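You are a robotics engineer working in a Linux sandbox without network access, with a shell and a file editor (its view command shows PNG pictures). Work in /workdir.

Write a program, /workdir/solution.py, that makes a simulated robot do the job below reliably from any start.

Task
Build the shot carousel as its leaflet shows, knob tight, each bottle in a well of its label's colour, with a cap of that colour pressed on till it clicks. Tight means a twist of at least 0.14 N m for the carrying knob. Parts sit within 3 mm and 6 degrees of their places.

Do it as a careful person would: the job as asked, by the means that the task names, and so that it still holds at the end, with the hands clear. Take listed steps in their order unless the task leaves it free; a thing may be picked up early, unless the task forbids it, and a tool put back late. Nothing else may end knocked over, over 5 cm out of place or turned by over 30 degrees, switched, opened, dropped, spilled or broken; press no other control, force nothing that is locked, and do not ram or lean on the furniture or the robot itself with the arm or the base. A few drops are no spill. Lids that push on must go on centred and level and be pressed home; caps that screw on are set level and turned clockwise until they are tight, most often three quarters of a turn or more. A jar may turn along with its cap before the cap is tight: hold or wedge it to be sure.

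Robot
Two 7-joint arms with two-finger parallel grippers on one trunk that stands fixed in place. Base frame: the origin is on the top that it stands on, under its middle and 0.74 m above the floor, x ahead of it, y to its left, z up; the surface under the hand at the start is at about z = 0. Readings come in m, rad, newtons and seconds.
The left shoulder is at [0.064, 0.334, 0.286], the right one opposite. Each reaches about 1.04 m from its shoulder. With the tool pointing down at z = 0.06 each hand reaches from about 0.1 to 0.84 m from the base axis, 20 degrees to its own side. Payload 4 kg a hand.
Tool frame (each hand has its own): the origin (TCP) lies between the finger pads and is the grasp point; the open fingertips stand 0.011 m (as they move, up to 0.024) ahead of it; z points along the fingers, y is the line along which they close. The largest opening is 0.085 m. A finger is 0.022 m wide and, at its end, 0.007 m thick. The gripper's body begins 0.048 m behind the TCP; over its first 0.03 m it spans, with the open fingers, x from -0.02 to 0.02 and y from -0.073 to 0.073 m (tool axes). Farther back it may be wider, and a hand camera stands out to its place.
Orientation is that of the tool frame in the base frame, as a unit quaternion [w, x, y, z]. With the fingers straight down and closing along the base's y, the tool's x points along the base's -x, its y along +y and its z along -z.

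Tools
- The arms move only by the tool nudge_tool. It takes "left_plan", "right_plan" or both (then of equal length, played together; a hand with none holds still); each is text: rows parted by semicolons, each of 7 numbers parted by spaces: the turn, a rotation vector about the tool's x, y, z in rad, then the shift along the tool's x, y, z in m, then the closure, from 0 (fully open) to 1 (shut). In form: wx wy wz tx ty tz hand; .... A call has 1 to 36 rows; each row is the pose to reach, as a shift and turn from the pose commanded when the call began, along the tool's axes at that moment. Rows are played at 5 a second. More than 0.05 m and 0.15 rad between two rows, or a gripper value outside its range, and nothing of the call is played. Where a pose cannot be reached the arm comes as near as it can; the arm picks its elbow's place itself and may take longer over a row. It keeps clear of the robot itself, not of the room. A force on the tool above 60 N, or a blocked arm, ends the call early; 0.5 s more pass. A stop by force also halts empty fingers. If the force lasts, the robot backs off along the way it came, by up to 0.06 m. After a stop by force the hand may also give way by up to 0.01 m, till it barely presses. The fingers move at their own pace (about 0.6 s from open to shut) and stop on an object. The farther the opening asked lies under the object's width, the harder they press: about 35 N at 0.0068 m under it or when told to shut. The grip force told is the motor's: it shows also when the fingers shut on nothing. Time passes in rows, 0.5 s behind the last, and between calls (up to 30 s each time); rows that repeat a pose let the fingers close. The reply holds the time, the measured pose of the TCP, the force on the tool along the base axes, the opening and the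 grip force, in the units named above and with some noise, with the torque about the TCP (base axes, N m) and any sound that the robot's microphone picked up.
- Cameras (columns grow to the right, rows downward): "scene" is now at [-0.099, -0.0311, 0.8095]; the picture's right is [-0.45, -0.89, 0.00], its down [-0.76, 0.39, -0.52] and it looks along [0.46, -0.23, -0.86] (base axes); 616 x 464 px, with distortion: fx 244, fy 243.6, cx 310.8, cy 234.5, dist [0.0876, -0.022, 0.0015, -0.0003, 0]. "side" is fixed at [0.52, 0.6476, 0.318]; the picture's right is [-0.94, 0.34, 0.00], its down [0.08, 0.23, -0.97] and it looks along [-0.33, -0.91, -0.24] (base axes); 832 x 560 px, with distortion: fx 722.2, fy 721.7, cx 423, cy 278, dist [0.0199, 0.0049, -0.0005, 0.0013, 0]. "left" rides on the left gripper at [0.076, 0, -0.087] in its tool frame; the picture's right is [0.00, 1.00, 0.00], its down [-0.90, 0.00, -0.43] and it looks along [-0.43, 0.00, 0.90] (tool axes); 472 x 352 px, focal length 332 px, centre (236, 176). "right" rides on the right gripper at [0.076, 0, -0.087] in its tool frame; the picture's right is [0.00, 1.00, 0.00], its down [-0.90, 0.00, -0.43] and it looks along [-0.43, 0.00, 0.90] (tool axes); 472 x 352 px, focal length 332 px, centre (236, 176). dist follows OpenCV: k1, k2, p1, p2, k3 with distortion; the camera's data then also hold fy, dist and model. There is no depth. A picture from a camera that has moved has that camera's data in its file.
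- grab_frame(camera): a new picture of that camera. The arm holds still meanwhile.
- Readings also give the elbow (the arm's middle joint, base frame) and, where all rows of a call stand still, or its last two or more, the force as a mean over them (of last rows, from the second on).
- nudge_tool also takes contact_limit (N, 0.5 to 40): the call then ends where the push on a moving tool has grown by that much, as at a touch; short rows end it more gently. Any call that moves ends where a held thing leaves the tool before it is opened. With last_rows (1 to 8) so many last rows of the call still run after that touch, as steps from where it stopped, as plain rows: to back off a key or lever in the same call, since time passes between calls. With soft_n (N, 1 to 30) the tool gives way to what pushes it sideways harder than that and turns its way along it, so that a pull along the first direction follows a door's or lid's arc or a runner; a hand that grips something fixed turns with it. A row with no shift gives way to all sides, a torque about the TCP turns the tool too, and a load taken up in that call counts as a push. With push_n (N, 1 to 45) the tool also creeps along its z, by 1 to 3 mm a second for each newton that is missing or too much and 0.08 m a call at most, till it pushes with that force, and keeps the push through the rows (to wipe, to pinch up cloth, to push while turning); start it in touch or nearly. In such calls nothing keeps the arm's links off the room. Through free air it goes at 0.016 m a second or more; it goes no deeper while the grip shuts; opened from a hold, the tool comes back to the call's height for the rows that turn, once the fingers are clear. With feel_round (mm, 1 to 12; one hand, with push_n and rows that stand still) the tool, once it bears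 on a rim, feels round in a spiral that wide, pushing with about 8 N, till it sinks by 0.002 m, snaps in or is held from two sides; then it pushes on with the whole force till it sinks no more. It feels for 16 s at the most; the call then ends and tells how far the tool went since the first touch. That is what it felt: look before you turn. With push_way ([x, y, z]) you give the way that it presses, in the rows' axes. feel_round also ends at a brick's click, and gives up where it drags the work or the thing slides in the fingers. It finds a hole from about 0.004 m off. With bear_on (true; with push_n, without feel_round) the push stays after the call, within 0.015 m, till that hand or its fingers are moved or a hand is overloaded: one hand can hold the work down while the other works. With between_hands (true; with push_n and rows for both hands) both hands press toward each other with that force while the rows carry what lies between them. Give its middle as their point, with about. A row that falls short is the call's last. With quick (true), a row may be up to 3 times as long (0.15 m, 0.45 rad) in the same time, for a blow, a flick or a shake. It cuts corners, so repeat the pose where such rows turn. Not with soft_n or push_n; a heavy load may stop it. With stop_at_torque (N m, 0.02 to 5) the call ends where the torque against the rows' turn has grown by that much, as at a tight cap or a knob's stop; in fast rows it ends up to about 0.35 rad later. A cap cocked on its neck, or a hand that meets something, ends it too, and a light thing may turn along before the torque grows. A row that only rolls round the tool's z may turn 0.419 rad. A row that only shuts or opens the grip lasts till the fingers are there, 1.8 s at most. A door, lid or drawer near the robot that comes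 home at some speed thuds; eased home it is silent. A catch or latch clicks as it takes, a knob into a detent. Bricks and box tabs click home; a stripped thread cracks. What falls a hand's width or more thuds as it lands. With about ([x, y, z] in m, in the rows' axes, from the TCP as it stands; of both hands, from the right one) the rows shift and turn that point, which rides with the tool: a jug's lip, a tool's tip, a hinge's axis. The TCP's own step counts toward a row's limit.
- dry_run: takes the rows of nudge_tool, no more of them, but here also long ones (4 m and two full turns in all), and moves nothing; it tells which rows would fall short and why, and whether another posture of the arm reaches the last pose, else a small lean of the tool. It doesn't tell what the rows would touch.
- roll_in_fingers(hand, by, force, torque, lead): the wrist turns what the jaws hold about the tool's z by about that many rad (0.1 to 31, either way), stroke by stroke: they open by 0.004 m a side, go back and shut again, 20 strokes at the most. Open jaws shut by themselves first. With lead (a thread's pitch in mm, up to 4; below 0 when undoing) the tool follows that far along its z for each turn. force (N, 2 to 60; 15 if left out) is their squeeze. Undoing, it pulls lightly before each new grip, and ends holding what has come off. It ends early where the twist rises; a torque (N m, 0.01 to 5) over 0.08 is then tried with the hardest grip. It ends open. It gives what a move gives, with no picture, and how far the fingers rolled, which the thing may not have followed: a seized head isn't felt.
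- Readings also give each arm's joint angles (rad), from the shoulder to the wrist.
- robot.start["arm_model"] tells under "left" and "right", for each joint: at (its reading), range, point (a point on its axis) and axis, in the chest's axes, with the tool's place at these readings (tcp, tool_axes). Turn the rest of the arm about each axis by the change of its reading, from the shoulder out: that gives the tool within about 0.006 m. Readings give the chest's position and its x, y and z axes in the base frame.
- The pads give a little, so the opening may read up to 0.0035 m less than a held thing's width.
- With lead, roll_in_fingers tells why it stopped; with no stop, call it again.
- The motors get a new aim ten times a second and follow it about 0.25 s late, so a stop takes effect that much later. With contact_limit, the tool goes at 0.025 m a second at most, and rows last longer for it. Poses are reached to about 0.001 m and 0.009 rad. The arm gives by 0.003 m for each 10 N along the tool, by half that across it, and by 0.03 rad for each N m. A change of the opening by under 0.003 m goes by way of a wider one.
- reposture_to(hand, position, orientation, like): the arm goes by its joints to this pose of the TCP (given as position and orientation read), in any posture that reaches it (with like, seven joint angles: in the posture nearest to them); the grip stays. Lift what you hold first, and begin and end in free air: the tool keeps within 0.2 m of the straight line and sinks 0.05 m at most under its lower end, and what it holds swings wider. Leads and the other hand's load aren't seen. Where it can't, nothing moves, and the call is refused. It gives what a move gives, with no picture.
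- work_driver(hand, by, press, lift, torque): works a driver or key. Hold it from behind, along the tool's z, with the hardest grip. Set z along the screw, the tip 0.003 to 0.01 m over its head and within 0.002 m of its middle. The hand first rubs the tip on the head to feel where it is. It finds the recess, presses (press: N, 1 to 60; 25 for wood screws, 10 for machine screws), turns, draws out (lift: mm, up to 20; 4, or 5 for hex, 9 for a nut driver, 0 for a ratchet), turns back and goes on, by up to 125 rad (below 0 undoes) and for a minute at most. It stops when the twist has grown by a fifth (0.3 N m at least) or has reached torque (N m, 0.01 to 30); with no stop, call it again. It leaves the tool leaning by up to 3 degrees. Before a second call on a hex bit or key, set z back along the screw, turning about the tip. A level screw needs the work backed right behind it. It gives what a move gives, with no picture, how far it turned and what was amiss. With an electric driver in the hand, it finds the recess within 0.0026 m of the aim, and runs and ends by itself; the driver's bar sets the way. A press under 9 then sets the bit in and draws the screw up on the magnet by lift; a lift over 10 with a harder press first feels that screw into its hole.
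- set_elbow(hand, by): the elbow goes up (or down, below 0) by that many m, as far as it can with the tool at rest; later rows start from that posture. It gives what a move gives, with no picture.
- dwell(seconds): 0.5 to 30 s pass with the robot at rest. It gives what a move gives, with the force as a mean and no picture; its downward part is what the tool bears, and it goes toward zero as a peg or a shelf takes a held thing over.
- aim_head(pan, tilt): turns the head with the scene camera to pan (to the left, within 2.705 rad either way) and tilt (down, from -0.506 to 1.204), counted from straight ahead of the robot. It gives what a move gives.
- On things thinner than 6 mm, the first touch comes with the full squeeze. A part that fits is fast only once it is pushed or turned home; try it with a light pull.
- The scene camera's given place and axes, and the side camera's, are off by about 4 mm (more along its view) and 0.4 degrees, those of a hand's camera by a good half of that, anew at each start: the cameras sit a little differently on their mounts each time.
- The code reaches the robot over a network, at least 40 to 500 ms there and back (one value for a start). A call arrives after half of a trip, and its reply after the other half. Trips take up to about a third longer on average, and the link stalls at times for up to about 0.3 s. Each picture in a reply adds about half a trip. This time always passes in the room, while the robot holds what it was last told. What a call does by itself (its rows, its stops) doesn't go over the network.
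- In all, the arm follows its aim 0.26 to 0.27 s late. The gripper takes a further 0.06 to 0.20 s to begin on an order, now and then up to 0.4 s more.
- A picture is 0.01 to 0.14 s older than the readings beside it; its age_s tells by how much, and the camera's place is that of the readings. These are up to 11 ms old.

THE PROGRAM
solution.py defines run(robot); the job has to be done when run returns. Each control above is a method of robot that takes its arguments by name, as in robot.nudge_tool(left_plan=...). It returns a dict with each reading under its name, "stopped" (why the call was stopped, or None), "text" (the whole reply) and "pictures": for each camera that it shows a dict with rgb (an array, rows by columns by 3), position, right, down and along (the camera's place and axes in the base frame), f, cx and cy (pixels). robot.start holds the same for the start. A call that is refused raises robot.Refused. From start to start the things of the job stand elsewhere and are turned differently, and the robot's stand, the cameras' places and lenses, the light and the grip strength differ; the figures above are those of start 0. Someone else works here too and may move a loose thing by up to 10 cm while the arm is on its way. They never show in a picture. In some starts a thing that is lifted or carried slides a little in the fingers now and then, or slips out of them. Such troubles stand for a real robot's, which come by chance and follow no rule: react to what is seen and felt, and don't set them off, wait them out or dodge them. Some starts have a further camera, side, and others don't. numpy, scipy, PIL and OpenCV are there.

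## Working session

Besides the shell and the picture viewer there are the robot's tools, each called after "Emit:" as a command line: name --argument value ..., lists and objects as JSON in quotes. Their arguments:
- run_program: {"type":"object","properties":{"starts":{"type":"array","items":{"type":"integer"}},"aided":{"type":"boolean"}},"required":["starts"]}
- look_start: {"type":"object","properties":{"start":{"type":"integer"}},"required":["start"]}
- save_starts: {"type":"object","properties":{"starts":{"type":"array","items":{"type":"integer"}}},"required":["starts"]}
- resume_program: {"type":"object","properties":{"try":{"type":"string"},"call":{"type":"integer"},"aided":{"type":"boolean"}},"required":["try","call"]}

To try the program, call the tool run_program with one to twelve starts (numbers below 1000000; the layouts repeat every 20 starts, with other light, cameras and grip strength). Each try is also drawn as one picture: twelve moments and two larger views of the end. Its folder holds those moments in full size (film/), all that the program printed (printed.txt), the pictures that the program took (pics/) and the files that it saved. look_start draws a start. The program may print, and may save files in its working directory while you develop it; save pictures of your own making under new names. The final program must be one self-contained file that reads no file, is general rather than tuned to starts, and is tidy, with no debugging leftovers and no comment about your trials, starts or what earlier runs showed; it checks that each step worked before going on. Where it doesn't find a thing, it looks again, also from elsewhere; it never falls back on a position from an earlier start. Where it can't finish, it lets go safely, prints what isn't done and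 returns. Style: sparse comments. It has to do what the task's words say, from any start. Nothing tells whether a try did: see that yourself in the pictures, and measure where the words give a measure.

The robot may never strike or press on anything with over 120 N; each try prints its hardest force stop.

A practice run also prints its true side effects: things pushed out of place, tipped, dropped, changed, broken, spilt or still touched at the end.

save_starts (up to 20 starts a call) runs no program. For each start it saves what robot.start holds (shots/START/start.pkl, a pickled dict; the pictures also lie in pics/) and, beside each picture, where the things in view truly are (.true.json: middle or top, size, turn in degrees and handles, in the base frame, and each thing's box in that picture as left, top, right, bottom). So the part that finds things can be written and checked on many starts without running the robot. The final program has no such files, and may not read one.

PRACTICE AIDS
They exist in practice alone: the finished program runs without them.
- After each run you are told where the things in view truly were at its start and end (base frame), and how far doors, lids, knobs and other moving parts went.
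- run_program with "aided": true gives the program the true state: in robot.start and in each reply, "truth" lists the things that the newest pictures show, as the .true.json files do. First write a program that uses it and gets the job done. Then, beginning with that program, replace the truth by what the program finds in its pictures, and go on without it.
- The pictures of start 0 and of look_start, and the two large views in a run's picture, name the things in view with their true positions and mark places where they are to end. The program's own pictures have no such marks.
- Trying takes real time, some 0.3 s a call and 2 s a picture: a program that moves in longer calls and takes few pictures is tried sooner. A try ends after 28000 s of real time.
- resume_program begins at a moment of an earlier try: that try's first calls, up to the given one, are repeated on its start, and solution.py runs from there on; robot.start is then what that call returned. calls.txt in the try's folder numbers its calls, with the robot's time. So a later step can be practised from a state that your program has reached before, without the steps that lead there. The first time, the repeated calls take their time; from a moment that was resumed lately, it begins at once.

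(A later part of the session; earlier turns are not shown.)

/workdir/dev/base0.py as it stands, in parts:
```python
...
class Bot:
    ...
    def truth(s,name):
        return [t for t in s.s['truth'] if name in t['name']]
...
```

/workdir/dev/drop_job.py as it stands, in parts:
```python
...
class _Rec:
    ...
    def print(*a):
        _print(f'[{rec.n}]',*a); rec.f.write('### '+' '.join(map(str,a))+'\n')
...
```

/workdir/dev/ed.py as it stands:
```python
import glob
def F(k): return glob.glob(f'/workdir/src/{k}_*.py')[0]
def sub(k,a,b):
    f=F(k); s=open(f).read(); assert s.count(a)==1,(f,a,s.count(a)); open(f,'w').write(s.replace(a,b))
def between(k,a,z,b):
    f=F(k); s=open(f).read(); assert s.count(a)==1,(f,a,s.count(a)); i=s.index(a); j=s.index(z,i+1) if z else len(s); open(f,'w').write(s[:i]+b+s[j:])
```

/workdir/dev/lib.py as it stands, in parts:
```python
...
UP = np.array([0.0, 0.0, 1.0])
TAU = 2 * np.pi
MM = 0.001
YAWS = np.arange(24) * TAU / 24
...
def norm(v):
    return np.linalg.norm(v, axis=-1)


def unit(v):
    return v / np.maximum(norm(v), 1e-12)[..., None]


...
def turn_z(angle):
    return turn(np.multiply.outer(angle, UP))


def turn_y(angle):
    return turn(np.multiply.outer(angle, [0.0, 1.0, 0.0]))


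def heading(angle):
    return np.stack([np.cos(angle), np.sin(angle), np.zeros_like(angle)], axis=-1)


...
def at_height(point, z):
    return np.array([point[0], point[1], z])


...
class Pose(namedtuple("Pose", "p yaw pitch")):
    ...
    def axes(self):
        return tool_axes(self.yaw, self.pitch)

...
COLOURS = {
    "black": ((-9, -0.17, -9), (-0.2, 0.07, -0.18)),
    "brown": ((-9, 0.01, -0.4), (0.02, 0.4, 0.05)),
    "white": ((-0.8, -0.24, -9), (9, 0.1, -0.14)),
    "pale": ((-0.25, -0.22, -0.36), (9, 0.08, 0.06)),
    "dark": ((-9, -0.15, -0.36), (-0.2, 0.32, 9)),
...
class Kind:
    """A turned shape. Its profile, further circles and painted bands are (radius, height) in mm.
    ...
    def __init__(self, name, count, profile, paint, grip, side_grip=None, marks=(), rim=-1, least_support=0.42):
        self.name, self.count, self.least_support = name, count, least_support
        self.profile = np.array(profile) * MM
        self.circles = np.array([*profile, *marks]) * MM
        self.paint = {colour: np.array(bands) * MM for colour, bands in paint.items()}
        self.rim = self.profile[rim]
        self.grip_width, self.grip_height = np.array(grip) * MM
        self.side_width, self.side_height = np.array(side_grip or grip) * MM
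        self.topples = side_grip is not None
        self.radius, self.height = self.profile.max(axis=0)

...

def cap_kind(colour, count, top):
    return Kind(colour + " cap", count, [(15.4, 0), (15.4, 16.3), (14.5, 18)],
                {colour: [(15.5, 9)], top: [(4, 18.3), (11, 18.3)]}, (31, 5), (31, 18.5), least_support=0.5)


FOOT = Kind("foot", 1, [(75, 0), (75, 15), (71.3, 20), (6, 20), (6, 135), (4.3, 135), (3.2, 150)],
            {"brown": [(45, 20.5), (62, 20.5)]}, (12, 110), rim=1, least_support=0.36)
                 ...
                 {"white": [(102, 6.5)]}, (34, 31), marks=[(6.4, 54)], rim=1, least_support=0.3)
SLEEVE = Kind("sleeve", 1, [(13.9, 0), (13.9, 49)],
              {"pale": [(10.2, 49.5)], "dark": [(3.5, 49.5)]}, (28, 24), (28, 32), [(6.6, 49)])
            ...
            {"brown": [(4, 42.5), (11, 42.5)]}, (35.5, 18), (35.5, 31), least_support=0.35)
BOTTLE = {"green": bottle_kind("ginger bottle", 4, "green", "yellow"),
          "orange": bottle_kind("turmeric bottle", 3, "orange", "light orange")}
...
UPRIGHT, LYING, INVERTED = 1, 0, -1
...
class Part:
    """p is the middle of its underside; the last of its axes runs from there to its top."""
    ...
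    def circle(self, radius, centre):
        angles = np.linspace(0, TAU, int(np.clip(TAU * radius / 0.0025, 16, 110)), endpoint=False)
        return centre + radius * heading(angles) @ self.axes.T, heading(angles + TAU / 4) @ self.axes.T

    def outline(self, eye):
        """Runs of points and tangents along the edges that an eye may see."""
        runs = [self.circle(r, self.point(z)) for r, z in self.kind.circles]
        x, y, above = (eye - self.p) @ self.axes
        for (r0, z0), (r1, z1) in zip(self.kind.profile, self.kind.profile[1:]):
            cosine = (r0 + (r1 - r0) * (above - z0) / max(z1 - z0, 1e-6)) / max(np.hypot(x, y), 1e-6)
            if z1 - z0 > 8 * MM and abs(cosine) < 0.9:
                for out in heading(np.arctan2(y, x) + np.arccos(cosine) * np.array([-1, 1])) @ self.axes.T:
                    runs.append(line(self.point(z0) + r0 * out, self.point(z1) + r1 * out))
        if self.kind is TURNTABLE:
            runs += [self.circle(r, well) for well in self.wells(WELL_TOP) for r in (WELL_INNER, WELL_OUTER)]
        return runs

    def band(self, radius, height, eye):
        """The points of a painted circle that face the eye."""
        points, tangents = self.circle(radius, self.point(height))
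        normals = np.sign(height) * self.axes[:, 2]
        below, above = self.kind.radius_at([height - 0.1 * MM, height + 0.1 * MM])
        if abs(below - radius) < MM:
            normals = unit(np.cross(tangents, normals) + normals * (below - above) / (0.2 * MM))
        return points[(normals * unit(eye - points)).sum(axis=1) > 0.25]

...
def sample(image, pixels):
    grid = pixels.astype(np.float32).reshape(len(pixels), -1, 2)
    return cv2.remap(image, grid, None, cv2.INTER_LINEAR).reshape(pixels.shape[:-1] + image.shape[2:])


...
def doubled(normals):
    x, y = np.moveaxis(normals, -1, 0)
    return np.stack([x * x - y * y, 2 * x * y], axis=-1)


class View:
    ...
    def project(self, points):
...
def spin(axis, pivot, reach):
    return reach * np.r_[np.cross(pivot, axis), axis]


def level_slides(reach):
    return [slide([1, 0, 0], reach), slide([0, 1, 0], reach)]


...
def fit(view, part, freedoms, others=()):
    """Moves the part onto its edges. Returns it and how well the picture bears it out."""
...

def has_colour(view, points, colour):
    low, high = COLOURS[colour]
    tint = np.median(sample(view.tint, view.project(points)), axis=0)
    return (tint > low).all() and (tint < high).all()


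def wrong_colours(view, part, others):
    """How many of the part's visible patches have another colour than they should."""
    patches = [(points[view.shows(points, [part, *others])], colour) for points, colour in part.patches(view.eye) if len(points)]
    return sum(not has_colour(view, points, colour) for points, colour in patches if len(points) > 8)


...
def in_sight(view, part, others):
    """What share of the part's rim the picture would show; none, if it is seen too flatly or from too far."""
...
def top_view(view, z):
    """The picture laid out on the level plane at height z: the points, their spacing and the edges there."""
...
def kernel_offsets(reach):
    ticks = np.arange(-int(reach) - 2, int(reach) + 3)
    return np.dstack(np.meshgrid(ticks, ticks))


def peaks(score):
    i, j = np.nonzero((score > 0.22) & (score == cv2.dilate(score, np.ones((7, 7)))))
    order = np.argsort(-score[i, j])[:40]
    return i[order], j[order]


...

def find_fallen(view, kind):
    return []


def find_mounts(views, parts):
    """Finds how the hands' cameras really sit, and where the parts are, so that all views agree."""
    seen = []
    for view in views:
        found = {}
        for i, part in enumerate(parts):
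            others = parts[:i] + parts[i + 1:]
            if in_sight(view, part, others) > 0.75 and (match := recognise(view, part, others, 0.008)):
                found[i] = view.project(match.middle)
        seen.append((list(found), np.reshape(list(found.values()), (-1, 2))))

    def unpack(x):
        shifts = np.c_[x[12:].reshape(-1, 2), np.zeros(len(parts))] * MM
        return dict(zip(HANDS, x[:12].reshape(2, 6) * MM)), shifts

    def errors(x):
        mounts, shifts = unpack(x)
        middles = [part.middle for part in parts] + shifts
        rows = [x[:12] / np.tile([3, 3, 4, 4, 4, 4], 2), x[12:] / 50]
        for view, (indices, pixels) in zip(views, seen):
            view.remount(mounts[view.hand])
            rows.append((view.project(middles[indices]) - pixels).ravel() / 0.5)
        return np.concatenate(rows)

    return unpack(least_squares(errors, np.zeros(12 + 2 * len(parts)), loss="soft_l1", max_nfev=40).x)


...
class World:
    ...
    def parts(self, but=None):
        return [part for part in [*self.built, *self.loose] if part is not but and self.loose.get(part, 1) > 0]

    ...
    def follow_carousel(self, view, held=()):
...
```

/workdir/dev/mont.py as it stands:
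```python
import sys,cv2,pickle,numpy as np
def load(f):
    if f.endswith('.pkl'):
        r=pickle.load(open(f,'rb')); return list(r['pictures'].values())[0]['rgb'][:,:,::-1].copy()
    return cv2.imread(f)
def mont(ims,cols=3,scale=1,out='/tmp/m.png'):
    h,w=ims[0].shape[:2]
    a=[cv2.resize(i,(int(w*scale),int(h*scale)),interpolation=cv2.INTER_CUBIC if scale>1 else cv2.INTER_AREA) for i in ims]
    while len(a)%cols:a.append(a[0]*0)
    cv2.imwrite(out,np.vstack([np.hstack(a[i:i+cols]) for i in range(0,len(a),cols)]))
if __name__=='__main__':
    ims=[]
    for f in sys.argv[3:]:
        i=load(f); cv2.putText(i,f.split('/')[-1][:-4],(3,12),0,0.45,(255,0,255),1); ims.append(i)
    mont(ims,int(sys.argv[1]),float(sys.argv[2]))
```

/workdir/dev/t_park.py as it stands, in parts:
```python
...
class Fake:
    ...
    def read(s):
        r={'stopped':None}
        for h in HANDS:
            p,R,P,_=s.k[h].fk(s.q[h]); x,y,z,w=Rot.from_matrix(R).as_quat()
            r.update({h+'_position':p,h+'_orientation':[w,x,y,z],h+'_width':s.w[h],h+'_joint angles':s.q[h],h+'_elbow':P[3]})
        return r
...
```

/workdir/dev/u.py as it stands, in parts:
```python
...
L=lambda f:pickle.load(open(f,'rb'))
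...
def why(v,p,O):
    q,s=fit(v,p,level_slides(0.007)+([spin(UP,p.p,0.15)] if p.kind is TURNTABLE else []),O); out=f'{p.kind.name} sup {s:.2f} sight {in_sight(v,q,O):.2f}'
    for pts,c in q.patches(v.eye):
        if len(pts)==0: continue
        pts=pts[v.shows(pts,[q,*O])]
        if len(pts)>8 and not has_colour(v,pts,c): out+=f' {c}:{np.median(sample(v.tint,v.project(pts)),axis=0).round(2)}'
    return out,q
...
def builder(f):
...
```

View /tmp/m.png

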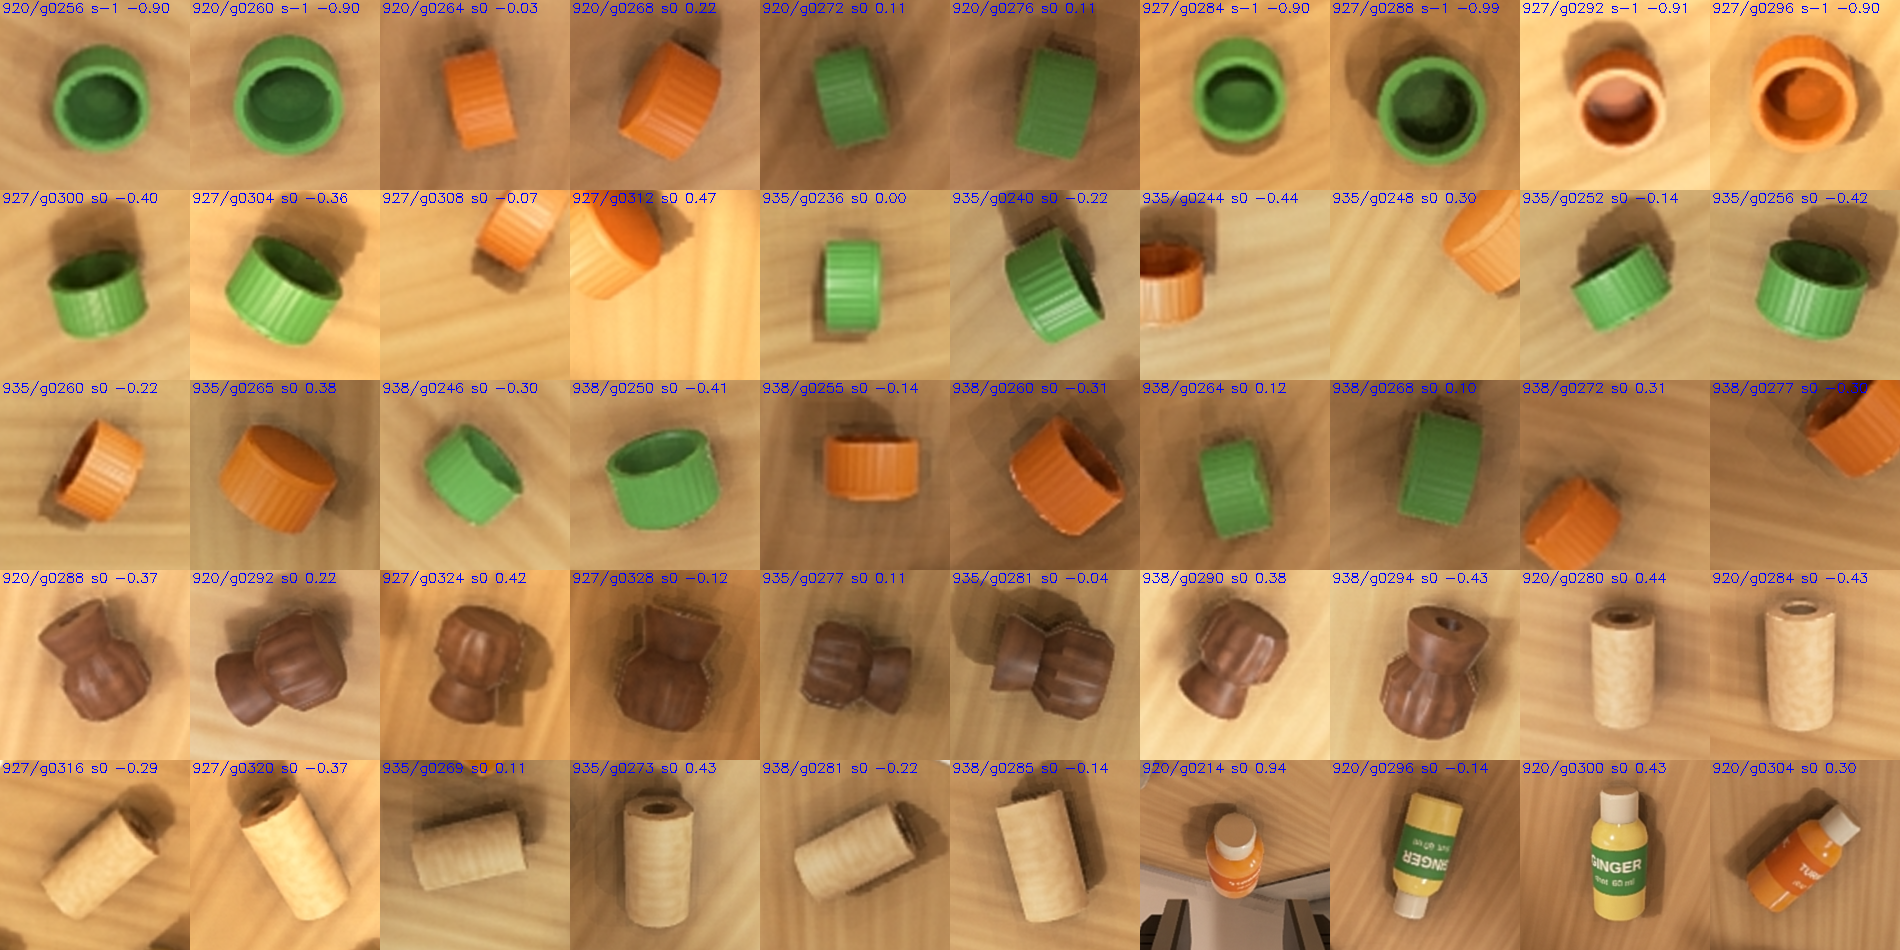

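```bash
cd /workdir; cat > /tmp/b.py <<'E'
from u import *
for n in (927,938):
    for f in sorted(glob.glob(f'runs/017_start{n}/g*.pkl'))[:22]:
        s=L(f)['state']; print(f[-8:-4],[(t[1][:2].round(3).tolist(),v) for t,v in s['loose']+[(t,9) for t in s['built']] if t[0]=='foot'],end='; ')
    print()
ims=[]
for f in ('935/g0281','927/g0328','920/g0276','935/g0236','920/g0296','938/g0285'):
    b=builder(f'runs/017_start{f}.pkl'); v=b.view
    q=min([p for p in b.world.loose if p.stance!=UPRIGHT],key=lambda p:norm(v.project(p.middle)-[236,145]))
    q,s=fit(v,q,level_slides(.008)+[spin(UP,q.middle,.15)]); a=unit(at_height(q.axes[:,2],0)); c=unit(np.cross(a,v.eye-q.middle))
    S=10; z,r=np.meshgrid(np.arange(-5*S,(90 if 'bott' in q.kind.name else 55)*S)/S,np.arange(-22*S,22*S)/S)
    im=sample(v.pic['rgb'][...,::-1].copy(),v.project(q.p+z[...,None]*MM*a+r[...,None]*MM*c))
    for rr,zz in q.kind.profile/MM:
        for sg in (-1,1): cv2.circle(im,(int((zz+5)*S),int((22+sg*rr)*S)),3,(255,0,255),-1)
    im[20::50,::50]=255; im[21::50,::50]=255; im[20::50,1::50]=255; im[21::50,1::50]=255
    ims.append(im[:,-600:]); print(f,s)
mont(ims,3)
E
dev/py /tmp/b.py
```

```text
0001 []; 0007 []; 0011 []; 0015 []; 0019 [([0.282, -0.049], 1)]; 0026 [([0.28, -0.049], 2)]; 0030 [([0.282, -0.048], 3)]; 0034 [([0.281, -0.048], 4)]; 0038 [([0.28, -0.048], 5)]; 0042 [([0.28, -0.048], 5)]; 0047 [([0.28, -0.048], 5)]; 0051 [([0.28, -0.048], 5)]; 0055 [([0.28, -0.048], 5)]; 0060 [([0.28, -0.048], 5)]; 0066 [([0.28, -0.048], 5)]; 0070 [([0.28, -0.048], 5)]; 0074 [([0.28, -0.048], 5)]; 0079 [([0.28, -0.047], 9)]; 0090 [([0.28, -0.047], 9)]; 0097 [([0.28, -0.047], 9)]; 0109 [([0.28, -0.047], 9)]; 0113 [([0.28, -0.047], 9)]; 
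0001 []; 0007 []; 0011 []; 0015 [([0.359, -0.154], 1)]; 0019 [([0.359, -0.154], 2)]; 0023 [([0.359, -0.154], 2)]; 0027 [([0.359, -0.154], 2)]; 0031 [([0.358, -0.152], 3)]; 0036 [([0.358, -0.154], 4)]; 0040 [([0.358, -0.154], 4)]; 0045 [([0.358, -0.154], 4)]; 0050 [([0.358, -0.154], 4)]; 0054 [([0.358, -0.154], 4)]; 0058 [([0.358, -0.154], 4)]; 0064 [([0.358, -0.154], 4)]; 0068 [([0.358, -0.154], 4)]; 0072 [([0.358, -0.154], 4)]; 0077 [([0.359, -0.155], 9)]; 0088 [([0.359, -0.155], 9)]; 0095 [([0.359, -0.155], 9)]; 0107 [([0.359, -0.155], 9)]; 0111 [([0.359, -0.155], 9)]; 
935/g0281 0.3127896583254029
927/g0328 0.2529544517938317
920/g0276 0.5116544224984336
935/g0236 0.5442290955280826
920/g0296 0.6168904815739363
938/g0285 0.6356412062617594
```

View /tmp/m.png

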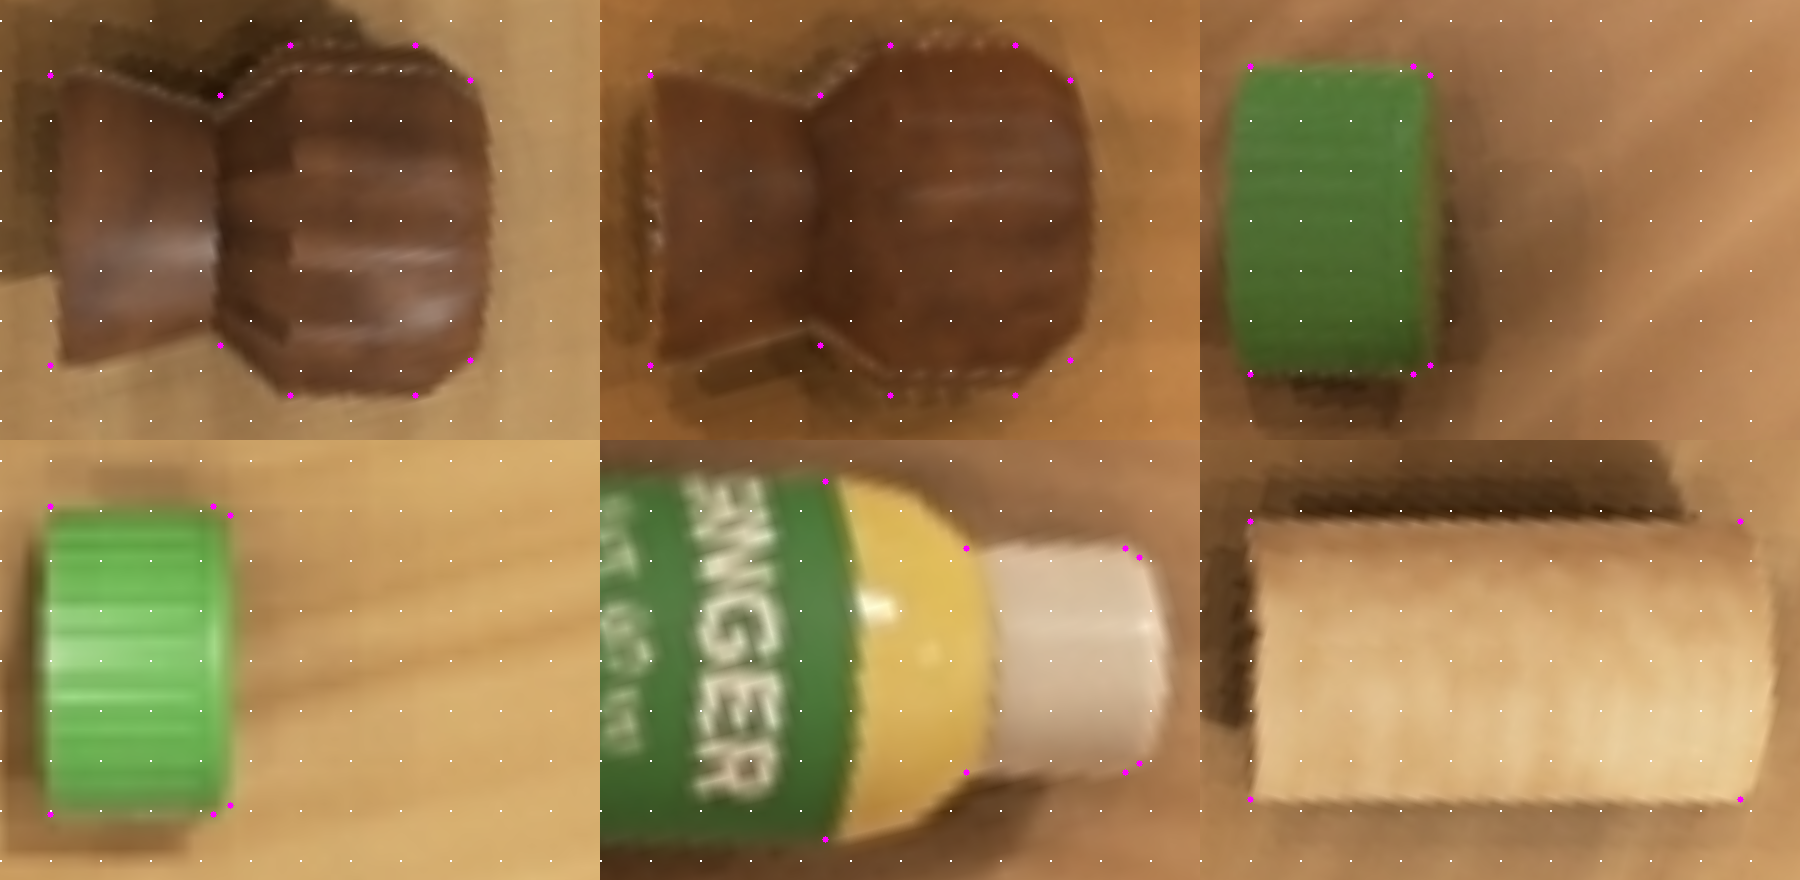

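```bash
cd /workdir; PYTHONPATH=dev python3 - <<'E'
from ed import *
between('b','def cap_kind','FOOT = ','''def cap_kind(colour, count, top):
    return Kind(colour + " cap", count, [(15.4, 0), (15.4, 16.3), (14.5, 18)],
                {colour: [(15.5, 9)], top: [(4, 18.3), (11, 18.3), (13.8, -0.3)]}, (31, 5), (31, 18.5), [(12.3, 0)], least_support=0.5)


''')
between('b','SLEEVE = ','BOTTLE = ','''SLEEVE = Kind("sleeve", 1, [(13.9, 0), (13.9, 49.4)],
              {"pale": [(10.2, 49.8)], "dark": [(3.5, 49.8)], "wooden": [(14, 12), (14, 38)]}, (28, 24), (28, 32), [(6.6, 0), (6.6, 49.4)])
KNOB = Kind("knob", 1, [(14.5, 0), (11, 15.7), (17.4, 23.5), (17.4, 37), (13.8, 42)],
            {"brown": [(4, 42.5), (11, 42.5), (17.5, 30), (13, 8), (10, -0.3)]}, (35.5, 18), (35.5, 31), [(4.3, 0)], least_support=0.35)
''')
sub('b','if z1 - z0 > 8 * MM and','if z1 - z0 > 4 * MM and')
sub('b','''        """The points of a painted circle that face the eye."""''','''        """The points of a painted circle that face the eye and, on a lying part, the light."""''')
sub('b','''        return points[(normals * unit(eye - points)).sum(axis=1) > 0.25]''','''        return points[((normals * unit(eye - points)).sum(axis=1) > 0.25) & ((normals[..., 2] > 0.4) | (self.stance != LYING))]''')
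between('c','def find_fallen','def find_mounts','''def find_fallen(view, kind):
    """Yields parts of this kind as they might lie, going by pairs of straight flanks."""
    (_, low), (_, high) = max(zip(kind.profile, kind.profile[1:]), key=lambda ends: min(ends[0][0], ends[1][0]))
    points, step, edges = top_view(view, kind.radius)
    half = (high - low) / 2 / step
    offsets = kernel_offsets(half)
    cells = np.dstack(np.indices(points.shape[:2])[::-1])
    angles, scores = np.arange(36) * np.pi / 36, []
    for along, across in zip(heading(angles), heading(angles + TAU / 4)):
        flank = np.exp(-(offsets @ across[1::-1] / 0.9) ** 2) * (abs(offsets @ along[1::-1]) < half)
        strength = cv2.filter2D(edges @ doubled(across[1::-1]), -1, flank / flank.sum())
        slant = np.hypot(1, (points - view.eye) @ across / (view.eye[2] - kind.radius))
        out = (slant * kind.radius / step)[..., None] * across[1::-1]
        sides = sample(strength, cells + out), sample(strength, cells - out)
        scores.append((2 * np.minimum(*sides) + np.maximum(*sides)) / 3)
    found = peaks(np.max(scores, axis=0) * is_tinted(sample(view.tint, view.project(points)), kind.flank_colour))
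    for point, angle in zip(points[found], angles[np.argmax(scores, axis=0)[found]]):
        for axes in turn_z(angle + np.array([0, np.pi])) @ turn_y(TAU / 4):
            yield Part(kind, point - (low + high) / 2 * axes[:, 2], axes)


''')
between('c','def has_colour','def wrong_colours','''def is_tinted(tint, colour):
    low, high = COLOURS[colour]
    return ((tint > low) & (tint < high)).all(axis=-1)


def has_colour(view, points, colour):
    return is_tinted(np.median(sample(view.tint, view.project(points)), axis=0), colour)


''')
sub('b','''        self.rim = self.profile[rim]
''','''        self.flank_colour = list(paint)[-1]
        self.rim = self.profile[rim]
''')
E
grep -n "paint" src/*.py | cut -c1-170; cat > /tmp/b.py <<'E'
from u import *
from multiprocessing import Pool
# refine ground truth of toppled parts, then list supports/colours/hollow test
FIX={(935,.1):(.11,-.742),(927,.18):(.162,-.253)}
def hollow(v,q):
    c=unit(v.eye-q.middle)@q.axes[:,2]; e=q.point(q.kind.height*(c>0)); o=heading(YAWS)@q.axes.T
    a,b=(sample(v.tint,v.project(e+r*o))[:,0] for r in (.0135,.0103)); return c,np.median(a-b)
def one(d):
    n=int(d[-3:]); n0=int(open(d+'/printed.txt').read().split('] toppled')[0].split('[')[-1])
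    fs=[f for f in sorted(glob.glob(d+'/g*.pkl')) if int(f[-8:-4])>n0]; b=builder(fs[0]); w=b.world; V=[builder(f).view for f in fs]; out=''
    for f in sorted(glob.glob(d+'/g*.pkl'))[18:]:
        p=w.built[0].p
        if w.follow_carousel(builder(f).view):
            if norm(p-w.built[0].p)>.01: out+=f'foot moved between {seen} and {f}\n'
            seen=f
    P=[p for p in w.loose if p.stance!=UPRIGHT]
    for q in P:
        O=[p for p in w.parts(q)]
        if 'cap' in q.kind.name and q.stance==LYING:
            C=[s for v in V[:9] if in_sight(v,q,O)>.9 for s in list(find_fallen(v,q.kind))[:10] if norm(s.p-q.p)<.045 and s.axes[:,2]@q.axes[:,2]>.8]
            if C: c=max(C,key=lambda s:sum(fit(v,s,level_slides(.003),O)[1] for v in V if in_sight(v,s,O)>.9)); q.p,q.axes=c.p,c.axes
        R=[(v,*fit(v,q,level_slides(.009)+[spin(UP,q.middle,.15)],O)) for v in V if in_sight(v,q,O)>.9]
        c=max(R,key=lambda r:r[2])[1]; q.p,q.axes=c.p,c.axes
        out+=f'{n} {q.kind.name} {q.stance} sup {np.percentile([r[2] for r in R],[0,20,50,100]).round(2)} n{len(R)} '+''.join(why(v,c,O)[0].split('sight')[1][5:] for v,c,s in R)[:200]
        if 'cap' in q.kind.name: out+=' '+' '.join('%.2f:%.2f'%x for x in sorted(hollow(v,c) for v,c,s in R) if abs(x[0])>.25)
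        out+='\n'
    pickle.dump([(p.kind.name,p.p,p.axes) for p in [*w.built,*w.loose]],open(d+'/truth.pk','wb'))
    return out
print(*Pool(2).map(one,sorted(glob.glob('runs/017_*'))))
E
dev/py /tmp/b.py
```

```text
src/b_parts.py:21:    """A turned shape. Its profile, further circles and painted bands are (radius, height) in mm.
src/b_parts.py:27:    def __init__(self, name, count, profile, paint, grip, side_grip=None, marks=(), rim=-1, least_support=0.42):
src/b_parts.py:31:        self.paint = {colour: np.array(bands) * MM for colour, bands in paint.items()}
src/b_parts.py:32:        self.flank_colour = list(paint)[-1]
src/b_parts.py:152:        """The points of a painted circle that face the eye and, on a lying part, the light."""
src/b_parts.py:161:        for colour, bands in self.kind.paint.items():
src/c_vision.py:213:    points = np.vstack([part.band(r, z, view.eye) for r, z in BOTTLE["green"].paint["green"]])multiprocessing.pool.RemoteTraceback: 
"""
Traceback (most recent call last):
  File "/tmp/b.py", line 14, in one
    if norm(p-w.built[0].p)>.01: out+=f'foot moved between {seen} and {f}\n'
                                                            ^^^^
UnboundLocalError: cannot access local variable 'seen' where it is not associated with a value
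"""

The above exception was the direct cause of the following exception:

Traceback (most recent call last):
  File "/tmp/b.py", line 29, in <module>
    print(*Pool(2).map(one,sorted(glob.glob('runs/017_*'))))
           ~~~~~~~~~~~^^^^^^^^^^^^^^^^^^^^^^^^^^^^^^^^^^^^^
UnboundLocalError: cannot access local variable 'seen' where it is not associated with a value
```

```bash
cd /workdir && ls -la . src dev && wc -l src/*.py
```

```text
.:
total 128
drwxr-xr-x  8 agent agent  4096 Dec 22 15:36 .
drwxr-xr-x 22 root  root   4096 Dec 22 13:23 ..
drwxr-xr-x  3 agent agent  4096 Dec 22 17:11 dev
drwxr-xr-x  2 agent agent  4096 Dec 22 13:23 pics
drwxr-xr-x 40 agent agent  4096 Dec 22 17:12 runs
drwxr-xr-x 42 agent agent  4096 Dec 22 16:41 shots
-rw-r--r--  1 agent agent 88552 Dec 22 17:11 solution.py
drwxr-xr-x  2 agent agent  4096 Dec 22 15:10 src
drwxr-xr-x  3 agent agent  4096 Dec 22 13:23 start0

dev:
total 1728
drwxr-xr-x 3 agent agent    4096 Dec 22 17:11 .
drwxr-xr-x 8 agent agent    4096 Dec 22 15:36 ..
drwxr-xr-x 2 agent agent    4096 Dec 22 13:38 __pycache__
-rw-r--r-- 1 agent agent    3059 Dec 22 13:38 base0.py
-rwxr-xr-x 1 agent agent      90 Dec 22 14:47 build.sh
-rw-r--r-- 1 agent agent    1707 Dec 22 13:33 cam0.py
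-rw-r--r-- 1 agent agent    4846 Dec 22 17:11 drop_job.py
-rw-r--r-- 1 agent agent     360 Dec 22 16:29 ed.py
-rw-r--r-- 1 agent agent    1066 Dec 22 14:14 kin.py
-rwxr-xr-x 1 agent agent     247 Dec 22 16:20 lg
-rw-r--r-- 1 agent agent   85353 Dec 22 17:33 lib.py
-rw-r--r-- 1 agent agent     733 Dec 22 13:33 mont.py
-rwxr-xr-x 1 agent agent     156 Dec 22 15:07 py
-rw-r--r-- 1 agent agent 1601056 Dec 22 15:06 rec.pkl
-rw-r--r-- 1 agent agent    2184 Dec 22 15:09 rec_job.py
-rw-r--r-- 1 agent agent    3307 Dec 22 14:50 survey_job.py
-rw-r--r-- 1 agent agent    2341 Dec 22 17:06 t_park.py
-rw-r--r-- 1 agent agent    2948 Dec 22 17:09 t_plan.py
-rw-r--r-- 1 agent agent     932 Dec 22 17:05 t_slide.py
-rw-r--r-- 1 agent agent    1038 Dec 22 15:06 t_survey.py
-rw-r--r-- 1 agent agent    3709 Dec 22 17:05 u.py

src:
total 112
drwxr-xr-x 2 agent agent  4096 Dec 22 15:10 .
drwxr-xr-x 8 agent agent  4096 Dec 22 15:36 ..
-rw-r--r-- 1 agent agent  2627 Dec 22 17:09 a_head.py
-rw-r--r-- 1 agent agent  9595 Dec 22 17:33 b_parts.py
-rw-r--r-- 1 agent agent 17105 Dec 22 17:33 c_vision.py
-rw-r--r-- 1 agent agent  9210 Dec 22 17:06 d_space.py
-rw-r--r-- 1 agent agent  5485 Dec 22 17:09 e_arms.py
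-rw-r--r-- 1 agent agent  5003 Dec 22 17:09 f_moves.py
-rw-r--r-- 1 agent agent  6383 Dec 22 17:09 g_world.py
-rw-r--r-- 1 agent agent  6256 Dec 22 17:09 h_look.py
-rw-r--r-- 1 agent agent  7835 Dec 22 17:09 i_plan.py
-rw-r--r-- 1 agent agent 15854 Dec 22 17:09 j_job.py
   99 src/a_head.py
  194 src/b_parts.py
  345 src/c_vision.py
  171 src/d_space.py
  125 src/e_arms.py
   88 src/f_moves.py
  130 src/g_world.py
  132 src/h_look.py
  154 src/i_plan.py
  340 src/j_job.py
 1778 total
```

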